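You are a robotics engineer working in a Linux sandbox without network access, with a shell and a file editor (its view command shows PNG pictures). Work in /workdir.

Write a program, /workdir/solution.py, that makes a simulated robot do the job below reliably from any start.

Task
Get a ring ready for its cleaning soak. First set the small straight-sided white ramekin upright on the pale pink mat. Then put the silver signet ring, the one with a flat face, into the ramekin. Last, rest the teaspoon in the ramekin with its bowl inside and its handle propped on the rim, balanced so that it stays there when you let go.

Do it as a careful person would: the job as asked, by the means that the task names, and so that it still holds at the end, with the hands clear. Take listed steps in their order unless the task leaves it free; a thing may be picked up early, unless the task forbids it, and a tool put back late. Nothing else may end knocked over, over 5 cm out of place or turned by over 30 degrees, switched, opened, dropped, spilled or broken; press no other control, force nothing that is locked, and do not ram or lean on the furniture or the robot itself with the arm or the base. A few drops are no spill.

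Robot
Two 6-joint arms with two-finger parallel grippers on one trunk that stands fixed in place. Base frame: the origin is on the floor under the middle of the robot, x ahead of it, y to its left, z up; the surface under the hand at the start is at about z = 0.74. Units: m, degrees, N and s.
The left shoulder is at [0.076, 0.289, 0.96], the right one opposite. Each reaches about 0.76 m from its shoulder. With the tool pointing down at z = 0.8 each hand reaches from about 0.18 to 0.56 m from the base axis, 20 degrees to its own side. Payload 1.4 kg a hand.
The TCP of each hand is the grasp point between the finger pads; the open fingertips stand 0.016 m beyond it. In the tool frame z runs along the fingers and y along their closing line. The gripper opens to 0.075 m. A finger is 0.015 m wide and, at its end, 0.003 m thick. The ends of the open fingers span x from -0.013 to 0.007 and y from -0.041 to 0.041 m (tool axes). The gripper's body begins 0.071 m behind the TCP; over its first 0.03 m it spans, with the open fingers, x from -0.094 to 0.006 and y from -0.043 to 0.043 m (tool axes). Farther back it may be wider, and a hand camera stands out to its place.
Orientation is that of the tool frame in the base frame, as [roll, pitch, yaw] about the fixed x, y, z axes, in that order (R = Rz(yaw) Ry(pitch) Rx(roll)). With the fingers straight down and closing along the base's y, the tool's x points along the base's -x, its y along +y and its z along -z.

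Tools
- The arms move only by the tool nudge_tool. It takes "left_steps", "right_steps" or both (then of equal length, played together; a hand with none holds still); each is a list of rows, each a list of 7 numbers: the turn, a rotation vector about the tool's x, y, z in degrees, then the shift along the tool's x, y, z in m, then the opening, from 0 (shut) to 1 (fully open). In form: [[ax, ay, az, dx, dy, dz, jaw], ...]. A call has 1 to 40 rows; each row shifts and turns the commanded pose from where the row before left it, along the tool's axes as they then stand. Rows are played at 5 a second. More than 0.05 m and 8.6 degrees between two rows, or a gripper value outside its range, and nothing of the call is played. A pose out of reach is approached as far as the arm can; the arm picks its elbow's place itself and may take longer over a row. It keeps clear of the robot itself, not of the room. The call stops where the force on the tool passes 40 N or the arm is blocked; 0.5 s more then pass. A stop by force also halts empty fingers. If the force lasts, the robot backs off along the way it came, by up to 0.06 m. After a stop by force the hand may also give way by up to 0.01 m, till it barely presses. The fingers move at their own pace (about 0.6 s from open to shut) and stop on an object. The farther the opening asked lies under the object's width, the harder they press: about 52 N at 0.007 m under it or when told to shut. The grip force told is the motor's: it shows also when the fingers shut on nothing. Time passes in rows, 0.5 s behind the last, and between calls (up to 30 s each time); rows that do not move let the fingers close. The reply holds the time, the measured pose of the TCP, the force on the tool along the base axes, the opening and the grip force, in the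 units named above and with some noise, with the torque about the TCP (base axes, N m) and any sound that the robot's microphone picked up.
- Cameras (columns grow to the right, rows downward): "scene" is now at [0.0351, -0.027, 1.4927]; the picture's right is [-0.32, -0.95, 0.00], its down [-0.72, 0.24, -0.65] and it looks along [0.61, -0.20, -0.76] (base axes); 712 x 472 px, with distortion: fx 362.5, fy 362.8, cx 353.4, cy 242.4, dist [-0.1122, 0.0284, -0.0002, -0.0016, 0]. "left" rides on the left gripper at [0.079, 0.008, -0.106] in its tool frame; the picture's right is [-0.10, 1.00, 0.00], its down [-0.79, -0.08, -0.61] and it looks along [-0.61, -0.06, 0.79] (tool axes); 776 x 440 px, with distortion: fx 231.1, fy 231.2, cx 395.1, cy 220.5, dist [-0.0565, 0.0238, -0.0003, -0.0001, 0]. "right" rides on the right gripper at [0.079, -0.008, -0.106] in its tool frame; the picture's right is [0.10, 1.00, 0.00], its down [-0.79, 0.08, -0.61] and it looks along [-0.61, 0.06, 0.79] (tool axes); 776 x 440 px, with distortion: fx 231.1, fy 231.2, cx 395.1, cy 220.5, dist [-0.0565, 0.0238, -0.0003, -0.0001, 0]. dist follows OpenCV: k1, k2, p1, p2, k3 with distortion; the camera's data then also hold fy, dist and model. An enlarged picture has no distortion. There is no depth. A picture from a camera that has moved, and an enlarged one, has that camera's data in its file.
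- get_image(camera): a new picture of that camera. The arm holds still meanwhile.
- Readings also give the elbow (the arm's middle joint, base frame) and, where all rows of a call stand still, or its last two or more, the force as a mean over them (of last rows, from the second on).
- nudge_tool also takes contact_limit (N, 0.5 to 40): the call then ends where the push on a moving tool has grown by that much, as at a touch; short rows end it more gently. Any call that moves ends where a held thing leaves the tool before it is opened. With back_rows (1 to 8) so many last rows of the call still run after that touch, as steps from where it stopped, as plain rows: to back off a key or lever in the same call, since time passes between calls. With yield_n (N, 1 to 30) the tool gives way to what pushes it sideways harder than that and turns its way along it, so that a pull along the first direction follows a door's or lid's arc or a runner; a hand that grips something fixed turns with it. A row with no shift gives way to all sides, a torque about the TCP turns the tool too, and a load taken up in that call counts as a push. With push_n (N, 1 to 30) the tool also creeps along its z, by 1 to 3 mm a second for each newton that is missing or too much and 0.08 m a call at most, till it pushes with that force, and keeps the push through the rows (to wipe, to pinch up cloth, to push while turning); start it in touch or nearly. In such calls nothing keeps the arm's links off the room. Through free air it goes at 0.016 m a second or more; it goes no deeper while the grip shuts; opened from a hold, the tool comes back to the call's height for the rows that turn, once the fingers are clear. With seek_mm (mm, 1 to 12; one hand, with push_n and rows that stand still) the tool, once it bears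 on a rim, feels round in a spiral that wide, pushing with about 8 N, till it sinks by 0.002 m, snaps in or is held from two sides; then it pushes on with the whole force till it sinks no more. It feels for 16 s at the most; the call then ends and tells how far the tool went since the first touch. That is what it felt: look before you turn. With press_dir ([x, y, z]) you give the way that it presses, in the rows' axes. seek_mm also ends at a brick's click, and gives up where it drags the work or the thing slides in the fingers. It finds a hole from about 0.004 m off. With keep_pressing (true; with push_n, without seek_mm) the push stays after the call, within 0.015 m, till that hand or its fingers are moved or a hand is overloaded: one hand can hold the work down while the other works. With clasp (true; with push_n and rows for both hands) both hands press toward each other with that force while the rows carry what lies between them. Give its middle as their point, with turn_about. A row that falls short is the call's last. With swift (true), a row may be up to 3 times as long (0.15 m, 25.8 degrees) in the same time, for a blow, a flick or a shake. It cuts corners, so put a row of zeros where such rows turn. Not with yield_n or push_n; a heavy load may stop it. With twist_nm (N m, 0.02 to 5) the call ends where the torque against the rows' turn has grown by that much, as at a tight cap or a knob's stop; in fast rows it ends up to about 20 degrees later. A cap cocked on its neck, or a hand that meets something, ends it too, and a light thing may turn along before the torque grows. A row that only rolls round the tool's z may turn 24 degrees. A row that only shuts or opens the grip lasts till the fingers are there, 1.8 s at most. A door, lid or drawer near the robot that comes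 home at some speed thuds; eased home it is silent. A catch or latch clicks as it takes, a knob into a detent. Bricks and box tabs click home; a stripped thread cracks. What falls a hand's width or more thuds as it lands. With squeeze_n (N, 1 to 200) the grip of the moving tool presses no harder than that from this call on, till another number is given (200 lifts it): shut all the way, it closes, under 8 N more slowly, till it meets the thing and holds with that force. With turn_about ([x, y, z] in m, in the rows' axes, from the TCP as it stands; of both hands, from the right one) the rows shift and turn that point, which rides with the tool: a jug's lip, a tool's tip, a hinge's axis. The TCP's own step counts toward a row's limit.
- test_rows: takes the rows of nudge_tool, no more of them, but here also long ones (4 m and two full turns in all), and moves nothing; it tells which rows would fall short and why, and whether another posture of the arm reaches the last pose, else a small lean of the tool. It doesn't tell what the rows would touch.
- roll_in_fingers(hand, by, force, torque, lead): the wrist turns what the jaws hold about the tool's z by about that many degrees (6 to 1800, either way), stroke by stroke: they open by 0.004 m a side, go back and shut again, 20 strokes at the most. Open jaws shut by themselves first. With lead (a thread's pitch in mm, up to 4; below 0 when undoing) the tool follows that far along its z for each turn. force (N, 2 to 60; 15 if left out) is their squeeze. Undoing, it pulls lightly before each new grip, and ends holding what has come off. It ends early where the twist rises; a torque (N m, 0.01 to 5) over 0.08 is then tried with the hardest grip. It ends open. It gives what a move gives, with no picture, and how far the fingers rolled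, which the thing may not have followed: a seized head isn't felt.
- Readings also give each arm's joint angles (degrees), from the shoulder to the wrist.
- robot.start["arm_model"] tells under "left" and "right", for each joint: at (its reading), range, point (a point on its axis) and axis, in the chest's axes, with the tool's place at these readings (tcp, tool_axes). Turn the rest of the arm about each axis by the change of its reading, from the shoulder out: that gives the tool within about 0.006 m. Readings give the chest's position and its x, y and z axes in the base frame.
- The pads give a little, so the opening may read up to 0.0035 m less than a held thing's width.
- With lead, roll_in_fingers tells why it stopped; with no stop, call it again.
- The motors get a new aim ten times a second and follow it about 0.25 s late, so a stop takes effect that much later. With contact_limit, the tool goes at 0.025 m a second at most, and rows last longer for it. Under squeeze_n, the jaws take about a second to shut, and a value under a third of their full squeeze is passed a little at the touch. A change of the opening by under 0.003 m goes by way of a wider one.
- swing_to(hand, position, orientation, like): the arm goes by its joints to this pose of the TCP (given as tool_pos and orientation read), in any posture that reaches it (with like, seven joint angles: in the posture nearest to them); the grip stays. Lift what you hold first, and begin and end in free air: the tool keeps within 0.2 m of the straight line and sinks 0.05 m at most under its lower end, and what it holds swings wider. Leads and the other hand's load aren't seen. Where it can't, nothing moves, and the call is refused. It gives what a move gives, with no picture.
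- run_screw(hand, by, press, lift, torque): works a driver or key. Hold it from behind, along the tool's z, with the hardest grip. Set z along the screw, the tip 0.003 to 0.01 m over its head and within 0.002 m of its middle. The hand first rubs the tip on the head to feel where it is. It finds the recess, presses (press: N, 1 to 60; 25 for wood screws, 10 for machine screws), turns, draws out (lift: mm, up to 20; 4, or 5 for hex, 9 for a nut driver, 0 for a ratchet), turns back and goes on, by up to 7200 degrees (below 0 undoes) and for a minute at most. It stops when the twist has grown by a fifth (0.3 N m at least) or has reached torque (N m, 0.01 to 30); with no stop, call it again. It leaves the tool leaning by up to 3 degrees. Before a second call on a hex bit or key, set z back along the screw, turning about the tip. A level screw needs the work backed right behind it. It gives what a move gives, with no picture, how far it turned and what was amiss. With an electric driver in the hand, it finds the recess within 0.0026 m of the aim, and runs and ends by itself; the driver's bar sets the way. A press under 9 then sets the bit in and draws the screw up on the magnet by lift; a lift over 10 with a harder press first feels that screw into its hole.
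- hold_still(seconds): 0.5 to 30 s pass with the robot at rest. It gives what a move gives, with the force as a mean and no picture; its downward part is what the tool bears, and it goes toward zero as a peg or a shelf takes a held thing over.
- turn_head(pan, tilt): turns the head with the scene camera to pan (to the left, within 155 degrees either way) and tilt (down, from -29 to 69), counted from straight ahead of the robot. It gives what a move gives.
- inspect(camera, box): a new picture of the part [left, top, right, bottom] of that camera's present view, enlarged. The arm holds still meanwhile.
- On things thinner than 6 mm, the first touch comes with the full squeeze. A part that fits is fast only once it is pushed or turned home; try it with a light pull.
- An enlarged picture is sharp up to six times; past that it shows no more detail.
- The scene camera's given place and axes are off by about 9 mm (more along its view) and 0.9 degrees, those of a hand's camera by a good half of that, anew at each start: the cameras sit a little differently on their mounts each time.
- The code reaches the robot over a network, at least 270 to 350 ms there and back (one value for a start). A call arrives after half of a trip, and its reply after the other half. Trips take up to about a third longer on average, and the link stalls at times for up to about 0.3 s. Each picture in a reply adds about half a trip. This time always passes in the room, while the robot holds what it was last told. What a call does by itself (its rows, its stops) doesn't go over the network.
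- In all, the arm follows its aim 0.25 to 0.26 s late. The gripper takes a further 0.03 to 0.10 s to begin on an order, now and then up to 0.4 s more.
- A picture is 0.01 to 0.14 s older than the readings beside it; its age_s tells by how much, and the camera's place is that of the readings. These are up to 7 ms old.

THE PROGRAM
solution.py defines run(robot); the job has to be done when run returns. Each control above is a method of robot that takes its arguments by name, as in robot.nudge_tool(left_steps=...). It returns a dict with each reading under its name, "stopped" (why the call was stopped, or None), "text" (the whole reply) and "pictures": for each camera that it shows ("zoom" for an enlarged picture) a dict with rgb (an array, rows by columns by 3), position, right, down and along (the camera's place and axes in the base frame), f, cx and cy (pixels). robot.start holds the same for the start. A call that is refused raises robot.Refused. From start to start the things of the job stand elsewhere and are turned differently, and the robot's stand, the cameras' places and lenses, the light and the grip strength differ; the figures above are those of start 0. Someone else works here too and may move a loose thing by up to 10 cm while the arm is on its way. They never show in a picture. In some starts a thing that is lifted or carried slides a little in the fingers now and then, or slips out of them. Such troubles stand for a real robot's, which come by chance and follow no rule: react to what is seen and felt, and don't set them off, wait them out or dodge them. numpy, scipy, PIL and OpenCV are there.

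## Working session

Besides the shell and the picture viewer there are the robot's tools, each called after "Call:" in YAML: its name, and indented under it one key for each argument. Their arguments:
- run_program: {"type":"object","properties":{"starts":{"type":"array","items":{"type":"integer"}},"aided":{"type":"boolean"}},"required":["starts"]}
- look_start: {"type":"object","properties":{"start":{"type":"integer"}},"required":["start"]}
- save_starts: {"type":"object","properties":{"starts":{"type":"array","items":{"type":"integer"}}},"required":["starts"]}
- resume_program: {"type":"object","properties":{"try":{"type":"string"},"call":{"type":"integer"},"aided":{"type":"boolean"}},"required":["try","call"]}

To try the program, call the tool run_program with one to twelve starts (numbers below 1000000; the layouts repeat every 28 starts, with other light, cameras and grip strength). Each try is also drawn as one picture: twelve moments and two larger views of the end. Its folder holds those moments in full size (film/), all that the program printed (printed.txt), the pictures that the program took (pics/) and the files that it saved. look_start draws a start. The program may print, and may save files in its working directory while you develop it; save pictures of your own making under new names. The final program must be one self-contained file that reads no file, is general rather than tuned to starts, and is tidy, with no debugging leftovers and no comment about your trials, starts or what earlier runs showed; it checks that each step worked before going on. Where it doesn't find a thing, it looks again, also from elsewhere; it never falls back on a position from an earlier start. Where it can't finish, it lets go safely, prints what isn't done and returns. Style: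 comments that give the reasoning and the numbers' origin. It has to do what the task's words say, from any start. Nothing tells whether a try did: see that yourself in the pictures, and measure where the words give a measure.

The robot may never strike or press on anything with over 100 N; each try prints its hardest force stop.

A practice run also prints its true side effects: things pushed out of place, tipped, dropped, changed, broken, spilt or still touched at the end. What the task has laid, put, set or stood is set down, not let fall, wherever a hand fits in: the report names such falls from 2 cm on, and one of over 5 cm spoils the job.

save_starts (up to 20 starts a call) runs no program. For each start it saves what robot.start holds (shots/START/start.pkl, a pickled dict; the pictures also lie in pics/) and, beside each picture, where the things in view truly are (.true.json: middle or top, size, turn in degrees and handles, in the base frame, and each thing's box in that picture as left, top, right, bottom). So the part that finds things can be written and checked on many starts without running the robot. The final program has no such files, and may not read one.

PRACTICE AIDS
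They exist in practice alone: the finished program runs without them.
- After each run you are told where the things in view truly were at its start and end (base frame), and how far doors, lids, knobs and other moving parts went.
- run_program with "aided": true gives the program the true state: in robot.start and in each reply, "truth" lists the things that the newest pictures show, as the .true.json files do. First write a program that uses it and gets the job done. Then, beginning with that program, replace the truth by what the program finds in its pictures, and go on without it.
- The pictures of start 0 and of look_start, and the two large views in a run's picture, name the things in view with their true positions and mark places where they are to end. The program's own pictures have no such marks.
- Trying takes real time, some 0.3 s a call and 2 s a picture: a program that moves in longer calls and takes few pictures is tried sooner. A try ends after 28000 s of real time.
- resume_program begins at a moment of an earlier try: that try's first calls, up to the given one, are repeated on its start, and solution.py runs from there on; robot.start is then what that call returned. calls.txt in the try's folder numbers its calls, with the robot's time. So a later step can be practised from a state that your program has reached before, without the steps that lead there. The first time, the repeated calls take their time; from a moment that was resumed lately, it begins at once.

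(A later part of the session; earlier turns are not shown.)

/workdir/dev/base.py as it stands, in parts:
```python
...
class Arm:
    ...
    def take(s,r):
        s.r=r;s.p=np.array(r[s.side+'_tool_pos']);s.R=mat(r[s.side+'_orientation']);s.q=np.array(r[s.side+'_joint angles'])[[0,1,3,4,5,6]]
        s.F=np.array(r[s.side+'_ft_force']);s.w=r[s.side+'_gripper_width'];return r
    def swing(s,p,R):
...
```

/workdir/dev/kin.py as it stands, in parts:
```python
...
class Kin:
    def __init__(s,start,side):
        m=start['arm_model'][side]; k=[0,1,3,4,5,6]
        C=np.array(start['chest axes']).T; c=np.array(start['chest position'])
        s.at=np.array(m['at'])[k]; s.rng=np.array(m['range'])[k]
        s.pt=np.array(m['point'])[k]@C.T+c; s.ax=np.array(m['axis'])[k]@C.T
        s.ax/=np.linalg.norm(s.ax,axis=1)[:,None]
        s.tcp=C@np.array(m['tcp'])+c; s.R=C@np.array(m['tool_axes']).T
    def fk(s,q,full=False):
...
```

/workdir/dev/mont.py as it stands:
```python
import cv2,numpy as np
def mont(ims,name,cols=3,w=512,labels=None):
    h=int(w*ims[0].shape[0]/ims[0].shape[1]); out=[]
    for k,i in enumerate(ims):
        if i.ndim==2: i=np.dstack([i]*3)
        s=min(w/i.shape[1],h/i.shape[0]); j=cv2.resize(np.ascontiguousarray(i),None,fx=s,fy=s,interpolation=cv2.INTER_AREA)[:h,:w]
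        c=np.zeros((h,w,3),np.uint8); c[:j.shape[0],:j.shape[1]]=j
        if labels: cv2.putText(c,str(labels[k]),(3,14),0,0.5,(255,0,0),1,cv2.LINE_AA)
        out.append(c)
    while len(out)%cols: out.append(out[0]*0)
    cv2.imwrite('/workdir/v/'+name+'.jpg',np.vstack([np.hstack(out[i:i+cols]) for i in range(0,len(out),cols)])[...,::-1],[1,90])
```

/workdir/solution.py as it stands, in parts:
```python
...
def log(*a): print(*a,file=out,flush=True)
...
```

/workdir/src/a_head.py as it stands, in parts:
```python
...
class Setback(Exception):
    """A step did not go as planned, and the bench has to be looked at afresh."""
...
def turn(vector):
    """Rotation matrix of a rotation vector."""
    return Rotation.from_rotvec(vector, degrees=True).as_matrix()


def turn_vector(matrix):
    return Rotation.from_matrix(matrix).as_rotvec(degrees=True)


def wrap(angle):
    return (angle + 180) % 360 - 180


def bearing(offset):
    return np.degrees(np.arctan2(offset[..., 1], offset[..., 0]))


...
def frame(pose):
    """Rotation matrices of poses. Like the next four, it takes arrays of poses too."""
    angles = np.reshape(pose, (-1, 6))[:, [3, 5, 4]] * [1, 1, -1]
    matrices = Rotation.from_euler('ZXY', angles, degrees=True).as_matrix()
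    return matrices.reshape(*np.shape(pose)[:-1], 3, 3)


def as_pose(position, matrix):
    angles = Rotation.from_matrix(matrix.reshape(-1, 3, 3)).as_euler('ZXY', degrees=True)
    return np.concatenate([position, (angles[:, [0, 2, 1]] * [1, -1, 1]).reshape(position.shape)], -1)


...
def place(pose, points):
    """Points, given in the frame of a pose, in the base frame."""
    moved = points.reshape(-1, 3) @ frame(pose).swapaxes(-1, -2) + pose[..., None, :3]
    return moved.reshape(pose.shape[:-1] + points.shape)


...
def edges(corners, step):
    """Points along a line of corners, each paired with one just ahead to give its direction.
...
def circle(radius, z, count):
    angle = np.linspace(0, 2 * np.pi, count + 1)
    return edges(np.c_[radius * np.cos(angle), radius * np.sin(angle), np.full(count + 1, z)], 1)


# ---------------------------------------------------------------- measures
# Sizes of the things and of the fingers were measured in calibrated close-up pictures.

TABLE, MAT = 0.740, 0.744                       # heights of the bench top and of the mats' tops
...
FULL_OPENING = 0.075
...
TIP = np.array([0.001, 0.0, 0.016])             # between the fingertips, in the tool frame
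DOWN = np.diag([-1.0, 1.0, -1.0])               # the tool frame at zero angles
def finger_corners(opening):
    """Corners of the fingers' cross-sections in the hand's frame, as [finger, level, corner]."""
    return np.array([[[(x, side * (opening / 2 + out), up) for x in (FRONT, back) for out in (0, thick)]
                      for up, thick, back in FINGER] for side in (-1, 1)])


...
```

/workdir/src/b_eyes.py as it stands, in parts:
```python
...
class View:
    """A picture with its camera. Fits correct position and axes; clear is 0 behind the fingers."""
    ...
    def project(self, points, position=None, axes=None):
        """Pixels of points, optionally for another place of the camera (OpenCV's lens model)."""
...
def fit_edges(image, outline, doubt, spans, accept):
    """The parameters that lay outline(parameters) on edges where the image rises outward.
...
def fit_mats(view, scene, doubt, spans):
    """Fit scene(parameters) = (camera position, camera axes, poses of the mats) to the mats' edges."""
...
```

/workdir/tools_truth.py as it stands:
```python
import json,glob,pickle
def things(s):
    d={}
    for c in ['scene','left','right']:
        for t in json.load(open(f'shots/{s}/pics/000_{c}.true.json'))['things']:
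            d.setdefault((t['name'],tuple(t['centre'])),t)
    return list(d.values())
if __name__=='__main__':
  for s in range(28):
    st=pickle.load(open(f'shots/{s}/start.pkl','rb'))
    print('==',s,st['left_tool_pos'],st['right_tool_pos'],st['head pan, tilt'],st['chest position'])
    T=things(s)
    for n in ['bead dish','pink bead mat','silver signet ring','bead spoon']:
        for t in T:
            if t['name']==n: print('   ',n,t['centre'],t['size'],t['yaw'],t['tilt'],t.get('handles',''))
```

```bash
cd /workdir/src; cat > c_arm.py <<'E'


# ---------------------------------------------------------------- arms

class Arm:
    """One arm. Its poses are true ones: the readings, corrected by shift and skew."""
    JOINTS = [0, 1, 3, 4, 5, 6]                 # of the seven readings; the third never moves

    def __init__(self, robot, side):
        self.robot, self.side = robot, side
        model = robot.start['arm_model'][side]
        chest, origin = np.array(robot.start['chest axes']).T, np.array(robot.start['chest position'])
        self.zero, self.limits = (np.array(model[key])[self.JOINTS] for key in ('at', 'range'))
        self.pivots = np.array(model['point'])[self.JOINTS] @ chest.T + origin
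        self.hinges = np.array(model['axis'])[self.JOINTS] @ chest.T
        self.hinges /= np.linalg.norm(self.hinges, axis=1, keepdims=True)
        self.shoulder = self.pivots[0]
        self.tool_zero = Rotation.from_matrix(chest @ np.array(model['tool_axes']).T).as_matrix()
        self.tip_zero = chest @ model['tcp'] + origin + self.tool_zero @ TIP
        self.shift, self.skew = np.zeros(3), np.eye(3)
        self.jaw, self.located = FULL_OPENING, False
        self.read(robot.start)
        self.aim = (self.tip, self.tool)
        # The camera's place and axes in the hand's frame, as told; calibrate() corrects the place.
        view, hand = View(robot.start['pictures'][side]), self.tool @ DOWN
        self.lens, self.lens_axes = (view.position - self.tip) @ hand, hand.T @ view.axes
        self.lens_error, self.calibrated = np.zeros(3), False
        self.calibrate(view)

    def read(self, reply):
        self.tool = Rotation.from_euler('xyz', reply[self.side + '_orientation'], degrees=True).as_matrix()
        self.tip = reply[self.side + '_tool_pos'] + self.tool @ TIP
        self.opening = reply[self.side + '_gripper_width']

    @property
    def pose(self):
        return self.unwind(as_pose(self.tip + self.shift, self.skew @ self.tool @ DOWN))

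    def unwind(self, poses):
        """Poses with the heading counted from the way that the arm points, as the wrist turns."""
        poses = np.array(poses, float)
        outward = bearing(poses[..., :3] - self.shoulder)
        poses[..., 3] = outward + wrap(poses[..., 3] - outward)
        return poses

    def forward(self, angles):
        """For rows of joint angles: the tips, the tool frames, and the joints' pivots and axes."""
        matrix, offset = np.tile(np.eye(3), (len(angles), 1, 1)), np.zeros((len(angles), 3))
        pivots, hinges = [], []
        for pivot, hinge, angle in zip(self.pivots, self.hinges, (angles - self.zero).T):
            pivots.append(matrix @ pivot + offset)
            hinges.append(matrix @ hinge)
            matrix = matrix @ turn(np.outer(angle, hinge))
            offset = pivots[-1] - matrix @ pivot
        return (matrix @ self.tip_zero + offset, matrix @ self.tool_zero,
                np.stack(pivots, 1), np.stack(hinges, 1))

    def inverse(self, poses):
        """Joint angles for rows of poses, and by how much each pose is missed.

        Damped least squares, led there from the first posture so that elbow and wrist never flip.
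        A radian of error counts as 0.2 m, the length of the hand.
        """
        angles, home = np.tile(self.zero, (len(poses), 1)), np.r_[self.tip_zero, 0, 0, 0]
        for share in np.minimum(np.arange(1, 21) / 10, 1):
            goal = home + (self.unwind(poses) - home) * share
            tips, tools, pivots, hinges = self.forward(angles)
            twist = turn_vector(self.skew.T @ frame(goal) @ DOWN @ tools.swapaxes(1, 2))
            error = np.hstack([goal[:, :3] - self.shift - tips, 0.2 * np.radians(twist)])
            effect = np.concatenate([np.cross(hinges, tips[:, None] - pivots), 0.2 * hinges], 2)
            step = np.linalg.solve(effect @ effect.swapaxes(1, 2) + 2e-4 * np.eye(6), effect @ error[..., None])
            angles = np.clip(angles + np.clip(np.degrees(step[..., 0]), -20, 20), *self.limits.T)
        return angles, np.linalg.norm(error, axis=1)

    def play(self, rows, **options):
        rows = [[*map(float, row), min(1.0, self.jaw / FULL_OPENING)] for row in rows]
        reply = self.robot.nudge_tool(**{self.side + '_steps': rows}, **options)
        self.read(reply)
        if reply['stopped']:
            self.aim = (self.tip, self.tool)    # a stop makes the measured pose the commanded one
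            raise Setback(f"the {self.side} arm stopped: {reply['stopped']}")

    def grip(self, opening, **options):
        self.jaw = opening
        self.play([np.zeros(6)], **options)

    def move(self, *goals, step=0.02):
        """Go through the poses in straight lines, by at most step and 6 degrees a row."""
        path = [self.pose]
        for goal in self.unwind(goals):
            way = goal - path[-1]
            count = int(np.ceil(max(np.linalg.norm(way[:3]) / step, np.abs(way[3:]).sum() / 6, 1)))
            path += list(path[-1] + np.outer(np.arange(1, count + 1) / count, way))
        path = np.array(path)

        # Friction leaves each joint behind its aim, by the angles below as measured on
        # slow sweeps; the shoulder's grows with its load. Aiming that much further in the
        # way that each joint last turned cuts the error at rest from about 10 mm to 2.
        angles = self.inverse(path)[0]
        lag = np.tile([0.22, 0.25, 0.33, 0.35, 0.33, 0.28], (len(path), 1))
        lag[:, 1] += 0.85 * np.abs(np.sin(np.radians(angles[:, 1])))
        sense = np.zeros_like(angles)
        for k in range(1, len(path)):
            sense[k] = np.clip(sense[k - 1] + (angles[k] - angles[k - 1]) / 0.15, -1, 1)
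        plain, ahead = self.forward(angles), self.forward(angles + sense * lag)
        tips = path[:, :3] - self.shift + ahead[0] - plain[0]
        tools = ahead[1] @ plain[1].swapaxes(1, 2) @ self.skew.T @ frame(path) @ DOWN

        rows = []
        for tip, tool in zip(tips[1:], tools[1:]):
            last_tip, last_tool = self.aim
            rows.append(np.r_[turn_vector(last_tool.T @ tool),
                              (tip - tool @ TIP - last_tip + last_tool @ TIP) @ last_tool])
            self.aim = (tip, tool)
        for first in range(0, len(rows), 40):
            self.play(rows[first:first + 40])

    def calibrate(self, view):
        """Find where the camera truly sits, from the dark fingers' outline in its picture."""
        pieces = []
        for finger, sense in zip(finger_corners(self.opening), (1, -1)):
            # Down the outer front edge, across the tip, and up the inner back edge.
            corners = np.r_[finger[3::-1, 1], finger[0, :1], finger[:2, 2]][::sense]
            pieces += [edges(corners, 0.001)] + 3 * [edges(finger[0, 1::-1][::sense], 0.0008)]
        outline = np.concatenate(pieces)
        brightness = np.log(cv2.GaussianBlur(view.rgb.max(2), (0, 0), 0.7) + 60)
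        error, fitting = fit_edges(brightness, lambda x: view.project(outline, self.lens + x, self.lens_axes),
                                   np.full(3, 0.02), (18, 10, 5, 2),
                                   lambda finger, around: around - finger > 0.3)
        if fitting > 0.6 * len(outline):
            self.lens_error, self.calibrated = error, True

    def locate(self, view, mats):
        """Correct the arm's readings, and the camera of its picture, by the mats in that picture."""
        hand = view.axes @ self.lens_axes.T
        tip, lens = view.position - hand @ self.lens, self.lens + self.lens_error

        def scene(x):
            true_hand = turn(x[3:]) @ self.skew @ hand
            return tip + self.shift + x[:3] + true_hand @ lens, true_hand @ self.lens_axes, mats

        # The first fit meets the whole error of the readings, later ones its change with posture.
        if self.located:
            change, fitting = fit_mats(view, scene, [0.005] * 3 + [1.5] * 3, (20, 10, 4, 2))
        else:
            change, fitting = fit_mats(view, scene, [0.02] * 3 + [5] * 3, (40, 25, 10, 4, 2))
        if fitting < 20:
            change = np.zeros(6)
        view.position, view.axes, _ = scene(change)
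        self.shift, self.skew = self.shift + change[:3], turn(change[3:]) @ self.skew
        self.located = self.located or fitting > 60

    def look(self, mats):
        """A located picture of the hand's camera."""
        view = View(self.robot.get_image(camera=self.side)['pictures'][self.side])
        if not self.calibrated and self.opening > 0.04:
            self.calibrate(view)
        self.locate(view, mats)
        for finger in view.project(finger_corners(self.opening), self.lens + self.lens_error, self.lens_axes):
            for piece in np.concatenate([finger[:-1], finger[1:]], 1):
                cv2.fillConvexPoly(view.clear, cv2.convexHull(np.rint(piece).astype(np.int32)), 0)
        return view
E
cat a_head.py b_eyes.py c_arm.py > /workdir/dev/eyes.py; cd /workdir; cat > /tmp/t.py <<'E'
import sys,pickle,time; sys.path.insert(0,'/workdir'); sys.path.insert(0,'/workdir/dev')
from tools_truth import things
import eyes
from eyes import *
from mont import mont
np.set_printoptions(precision=1,suppress=True,linewidth=170)
class Rb: pass
fe=eyes.fit_edges; last=[]
def fe2(image,outline,*a):
    r=fe(image,outline,*a); last.append((r[1],outline(r[0])[:,0])); return r
eyes.fit_edges=fe2
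ims=[]
for s in range(28):
    r=Rb(); r.start=pickle.load(open(f'shots/{s}/start.pkl','rb')); T={t['name']:t for t in things(s)}
    mats=np.array([[*T[k]['centre'][:2],MAT,T[k]['yaw']-0.3,0,0] for k in ('blue bead mat','pink bead mat')]); o=f'{s:2d}'
    for side in ('left','right'):
        A=Arm(r,side); n,uv=last[-1]; V=View(r.start['pictures'][side])
        im=cv2.resize(V.rgb[130:270,270:520].astype(np.uint8),None,fx=3,fy=3,interpolation=cv2.INTER_CUBIC)
        for q in uv[::2]: cv2.circle(im,(int((q[0]-270+.5)*3),int((q[1]-130+.5)*3)),1,(255,0,0),-1)
        ims.append(im)
        A.locate(V,mats); o+=f' | {n}/{len(uv)} {A.lens_error*1e3} m{last[-1][0]} {A.shift*1e3} {turn_vector(A.skew)}'
    print(o)
mont(ims[:12],'m',3,600)
E
python3 /tmp/t.py
```

```text
 0 | 0/162 [0. 0. 0.] m344 [  7.6   1.8 -10.9] [ 1.4 -0.3 -0.3] | 4/162 [0. 0. 0.] m351 [ 1.2 -3.2  3.9] [-2.1  2.1 -0.6]
 1 | 3/162 [0. 0. 0.] m339 [ 9.2  7.9 -3.7] [ 0.8 -0.1 -5.1] | 8/162 [0. 0. 0.] m366 [-0.8 -1.2  1.7] [ 0.4 -1.3 -1.4]
 2 | 12/162 [0. 0. 0.] m335 [-6.6  1.7 -6.5] [-0.8 -1.3 -4.3] | 15/162 [0. 0. 0.] m373 [-2.4  2.8 -0.6] [-0.3 -1.2  2. ]
 3 | 21/162 [0. 0. 0.] m362 [-0.9  4.5  2.3] [-1.  -0.2  1.2] | 0/162 [0. 0. 0.] m371 [-1.   3.6 -0.2] [-0.7 -1.9  0.2]
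 4 | 4/162 [0. 0. 0.] m324 [3.8 4.1 2.7] [2.8 2.  3.6] | 22/162 [0. 0. 0.] m374 [1.2 5.2 0.7] [-1.2 -2.3  0.5]
 5 | 11/162 [0. 0. 0.] m313 [ 6.1 -5.3 -3.1] [-0.1 -1.9  0.7] | 9/162 [0. 0. 0.] m342 [-4.4 -3.9  6.1] [ 0.1  0.7 -2.2]
 6 | 7/162 [0. 0. 0.] m210 [-0.4  4.8 -7.2] [ 2.2  2.7 -1. ] | 15/162 [0. 0. 0.] m246 [-5.8  1.3 -5.7] [-0.7 -0.3 -4.2]
 7 | 13/162 [0. 0. 0.] m297 [11.   6.3  6.9] [ 4.2 -0.2  0.9] | 12/162 [0. 0. 0.] m336 [ 5.4 -6.1 -5.4] [-2.6  1.   0.3]
 8 | 0/162 [0. 0. 0.] m269 [1.8 0.9 1.4] [-0.1 -3.  -0. ] | 6/162 [0. 0. 0.] m333 [-1.9 -3.3 -1.3] [-1.8  2.1 -5.5]
 9 | 9/162 [0. 0. 0.] m343 [ 5.  -1.1  8.1] [1.4 0.2 0.4] | 19/162 [0. 0. 0.] m363 [-8.7  3.9  2.1] [ 2.  -1.7  2.1]
10 | 5/162 [0. 0. 0.] m339 [ 11.7   1.7 -12.4] [-0.5  0.1 -0.5] | 19/162 [0. 0. 0.] m354 [ 1.2 -1.2  7.1] [-0.2  1.7 -1.3]
11 | 6/162 [0. 0. 0.] m339 [-0.6  2.8 -1.7] [ 1.9 -0.5 -3. ] | 5/162 [0. 0. 0.] m351 [-2.5 -0.1  3.4] [ 1.6 -1.4  0.7]
12 | 12/162 [0. 0. 0.] m372 [-1.7  9.3 10.5] [ 1.9 -2.7  1.8] | 19/162 [0. 0. 0.] m373 [-3.3  2.2 10.2] [-0.5 -4.3  2.4]
13 | 21/162 [0. 0. 0.] m291 [ 4.7  5.7 -4.9] [ 2.3 -0.7 -1.8] | 18/162 [0. 0. 0.] m325 [ 0.8 -1.7  1.2] [-3.2  0.9  2.7]
14 | 1/162 [0. 0. 0.] m302 [-1.1  0.9  5.9] [ 0.6  0.5 -3.2] | 3/162 [0. 0. 0.] m342 [-7.3  3.9  5.5] [-1.2 -3.5 -2. ]
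15 | 18/162 [0. 0. 0.] m353 [-8.6 -3.6  6.1] [-0.4 -1.   0.6] | 7/162 [0. 0. 0.] m367 [4.3 0.3 0. ] [-1.6 -1.9 -0.7]
16 | 6/162 [0. 0. 0.] m298 [ 2.8 11.9  2.9] [ 2.3  3.8 -0.6] | 1/162 [0. 0. 0.] m284 [  3.7  -9.9 -13.4] [-1.3  2.1 -0.4]
17 | 17/162 [0. 0. 0.] m335 [ 0.5  0.3 -2.9] [ 0.9 -1.   2. ] | 16/162 [0. 0. 0.] m358 [-1.5  4.4 -6.6] [ 1.  -1.7  0.3]
18 | 1/162 [0. 0. 0.] m336 [ 5.3  2.5 -0.7] [ 2.  -2.1  2. ] | 15/162 [0. 0. 0.] m333 [ 4.2 -3.6  0.6] [-4.6  1.6  3.3]
19 | 9/162 [0. 0. 0.] m340 [-3.1  2.3  3.7] [ 0.2  0.7 -1.3] | 6/162 [0. 0. 0.] m350 [-0.6  8.8 -2.8] [ 3.2 -0.7 -2.4]
20 | 11/162 [0. 0. 0.] m300 [ 7.6  3.4 -5.6] [ 0.8 -0.7  5.3] | 17/162 [0. 0. 0.] m340 [  9.6  -1.4 -11.6] [-2.9 -0.6 -2.6]
21 | 1/162 [0. 0. 0.] m331 [10.3  2.3 -2.7] [-0.7  1.4  1.7] | 6/162 [0. 0. 0.] m362 [-1.5  2.1 -7.5] [-2.  -0.8 -1.7]
22 | 8/162 [0. 0. 0.] m302 [ 5.  -0.3  2.5] [ 1.2  0.6 -3.3] | 13/162 [0. 0. 0.] m304 [  2.8 -11.   -4.8] [-2.   2.2  1.4]
23 | 0/162 [0. 0. 0.] m297 [ 3.2  5.3 -5.7] [ 2.3 -0.1 -3.6] | 5/162 [0. 0. 0.] m344 [  1.5   0.8 -12. ] [-0.7  0.1  0.3]
24 | 15/162 [0. 0. 0.] m309 [ 2.5 12.7 -1.9] [2.8 0.5 0.7] | 9/162 [0. 0. 0.] m345 [-7.   3.7  0.8] [ 1.3 -2.8 -2.4]
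25 | 8/162 [0. 0. 0.] m352 [ 0.9  0.7 -5.6] [ 2.7 -1.4 -2.7] | 3/162 [0. 0. 0.] m364 [-9.3  9.5 -3.9] [-0.2 -3.2 -3.1]
26 | 16/162 [0. 0. 0.] m323 [-16.1   6.8  13.4] [ 1.4  1.2 -2. ] | 8/162 [0. 0. 0.] m278 [-0.7  3.1 -2.6] [ 1.3 -2.7  1.4]
27 | 4/162 [0. 0. 0.] m322 [0.1 8.3 4. ] [ 0.3  0.1 -2.1] | 7/162 [0. 0. 0.] m349 [ 0.5  4.1 -3.3] [-0.8  0.6 -6.7]
```

View /workdir/v/m.jpg

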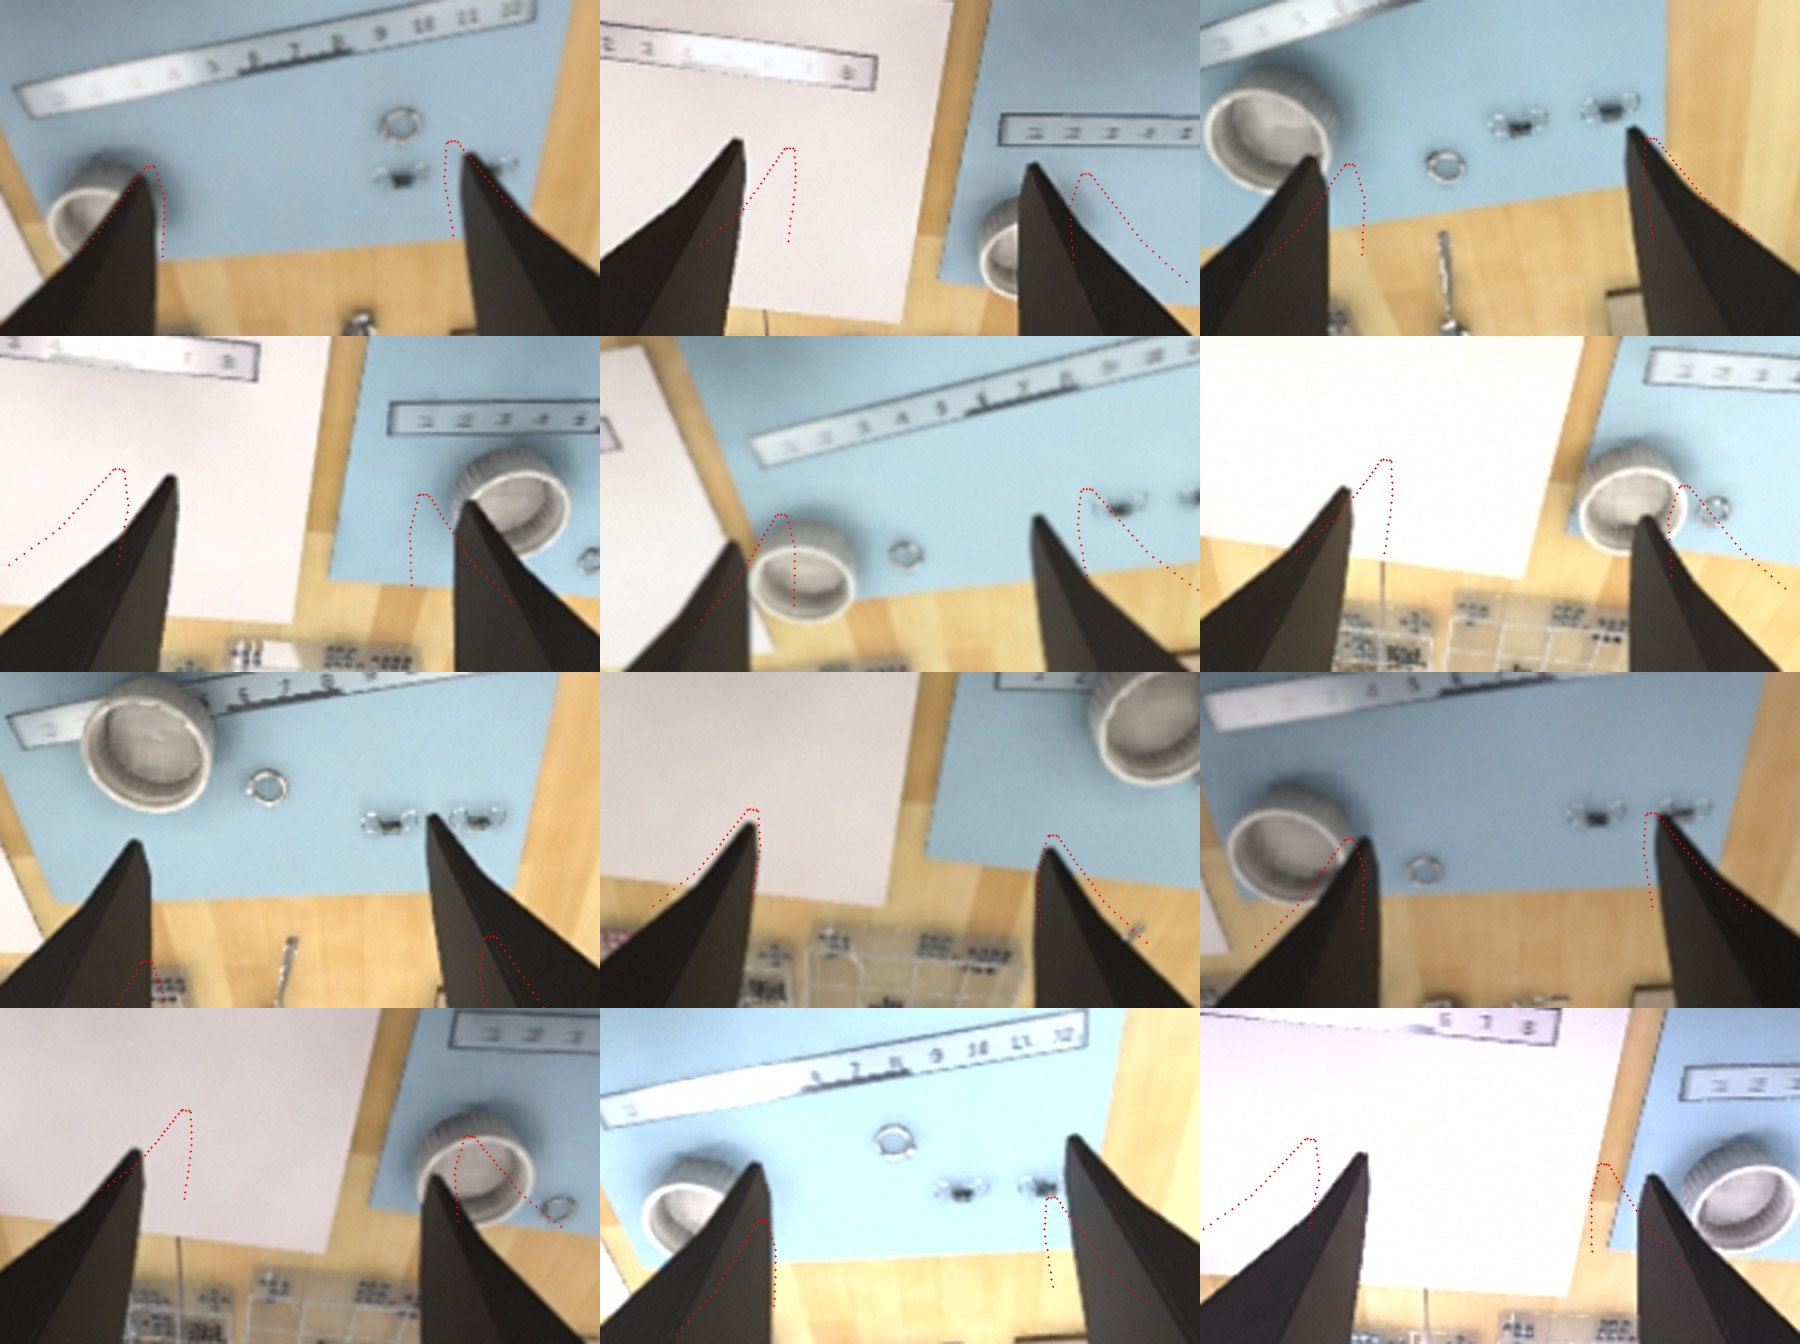

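```bash
cd /workdir/src; sed -i 's/zip(finger_corners(self.opening), (1, -1))/zip(finger_corners(self.opening), (-1, 1))/' c_arm.py; cat a_head.py b_eyes.py c_arm.py > /workdir/dev/eyes.py; cd /workdir; sed -i 's/ims\[:12\]/ims[:6]/' /tmp/t.py; python3 /tmp/t.py | sed -E 's/ m[0-9]+ [^|]*//g'
```

```text
 0 | 135/162 [  3.7  -0.8 -10.4]| 146/162 [-1.7  3.8  2.4]
 1 | 155/162 [ 7.4  6.  -6.8]| 155/162 [-0.1 -5.4  0.8]
 2 | 160/162 [-7.  5. -7.]| 152/162 [-3.4  1.7 -2. ]
 3 | 160/162 [-0.7  4.6  1.3]| 159/162 [-3.1  0.4 -1.7]
 4 | 160/162 [-1.6 -3.4  2.1]| 159/162 [-1.6  4.1  0.6]
 5 | 155/162 [ 5.1 -4.4 -3.8]| 154/162 [-3.8 -2.7  4.6]
 6 | 133/162 [ 0.3  5.5 -2.9]| 151/162 [-3.5 -1.2  1. ]
 7 | 153/162 [ 4.5 -3.5  8.3]| 135/162 [ 3.8 -0.5 -5.6]
 8 | 136/162 [ 1.3  0.7 -0.3]| 153/162 [-4.   3.8 -0.7]
 9 | 158/162 [ 2.1 -5.1  7.4]| 151/162 [-6.7 -1.9 -0.2]
10 | 149/162 [ 10.7  -0.4 -13.8]| 162/162 [-1.1  3.3  6.6]
11 | 155/162 [-1.5 -1.4 -2. ]| 154/162 [-0.4 -3.9  1.6]
12 | 152/162 [-4.2 10.5  8.6]| 162/162 [-5.1 -4.9  9.2]
13 | 150/162 [ 3.1  0.8 -5. ]| 156/162 [-0.6  4.2  1.9]
14 | 155/162 [-1.1 -1.8  3.9]| 155/162 [-6.8 -1.3  6.6]
15 | 151/162 [-10.   -1.2   4.9]| 151/162 [ 1.1  1.1 -0.4]
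16 | 156/162 [0.7 1.5 2.9]| 153/162 [  5.1  -3.  -13.3]
17 | 148/162 [-1.1 -1.3 -2.6]| 147/162 [-0.7  0.2 -7.6]
18 | 155/162 [ 1.9  0.9 -1.4]| 155/162 [0.9 5.  1.9]
19 | 158/162 [-4.6 -0.9  2.6]| 148/162 [ 1.6  1.7 -5.6]
20 | 154/162 [ 5.4 -0.1 -5.8]| 145/162 [ 5.   5.5 -9.3]
21 | 130/162 [ 8.4 -0.9 -3.4]| 159/162 [-4.9  4.4 -8.9]
22 | 155/162 [ 2.9 -3.5  1.4]| 146/162 [-0.5 -1.9 -4.7]
23 | 154/162 [ 1.   0.  -6.8]| 130/162 [  1.6   1.9 -12.7]
24 | 155/162 [ 1.   6.9 -3.7]| 144/162 [-4.2 -3.7  0.9]
25 | 153/162 [-0.7 -1.9 -7.1]| 149/162 [-6.9  2.5 -3.4]
26 | 154/162 [-16.    2.6  10.9]| 161/162 [ 2.3 -2.9 -3.4]
27 | 150/162 [-3.3  5.5  3.2]| 159/162 [-2.3  7.4 -3.9]
```

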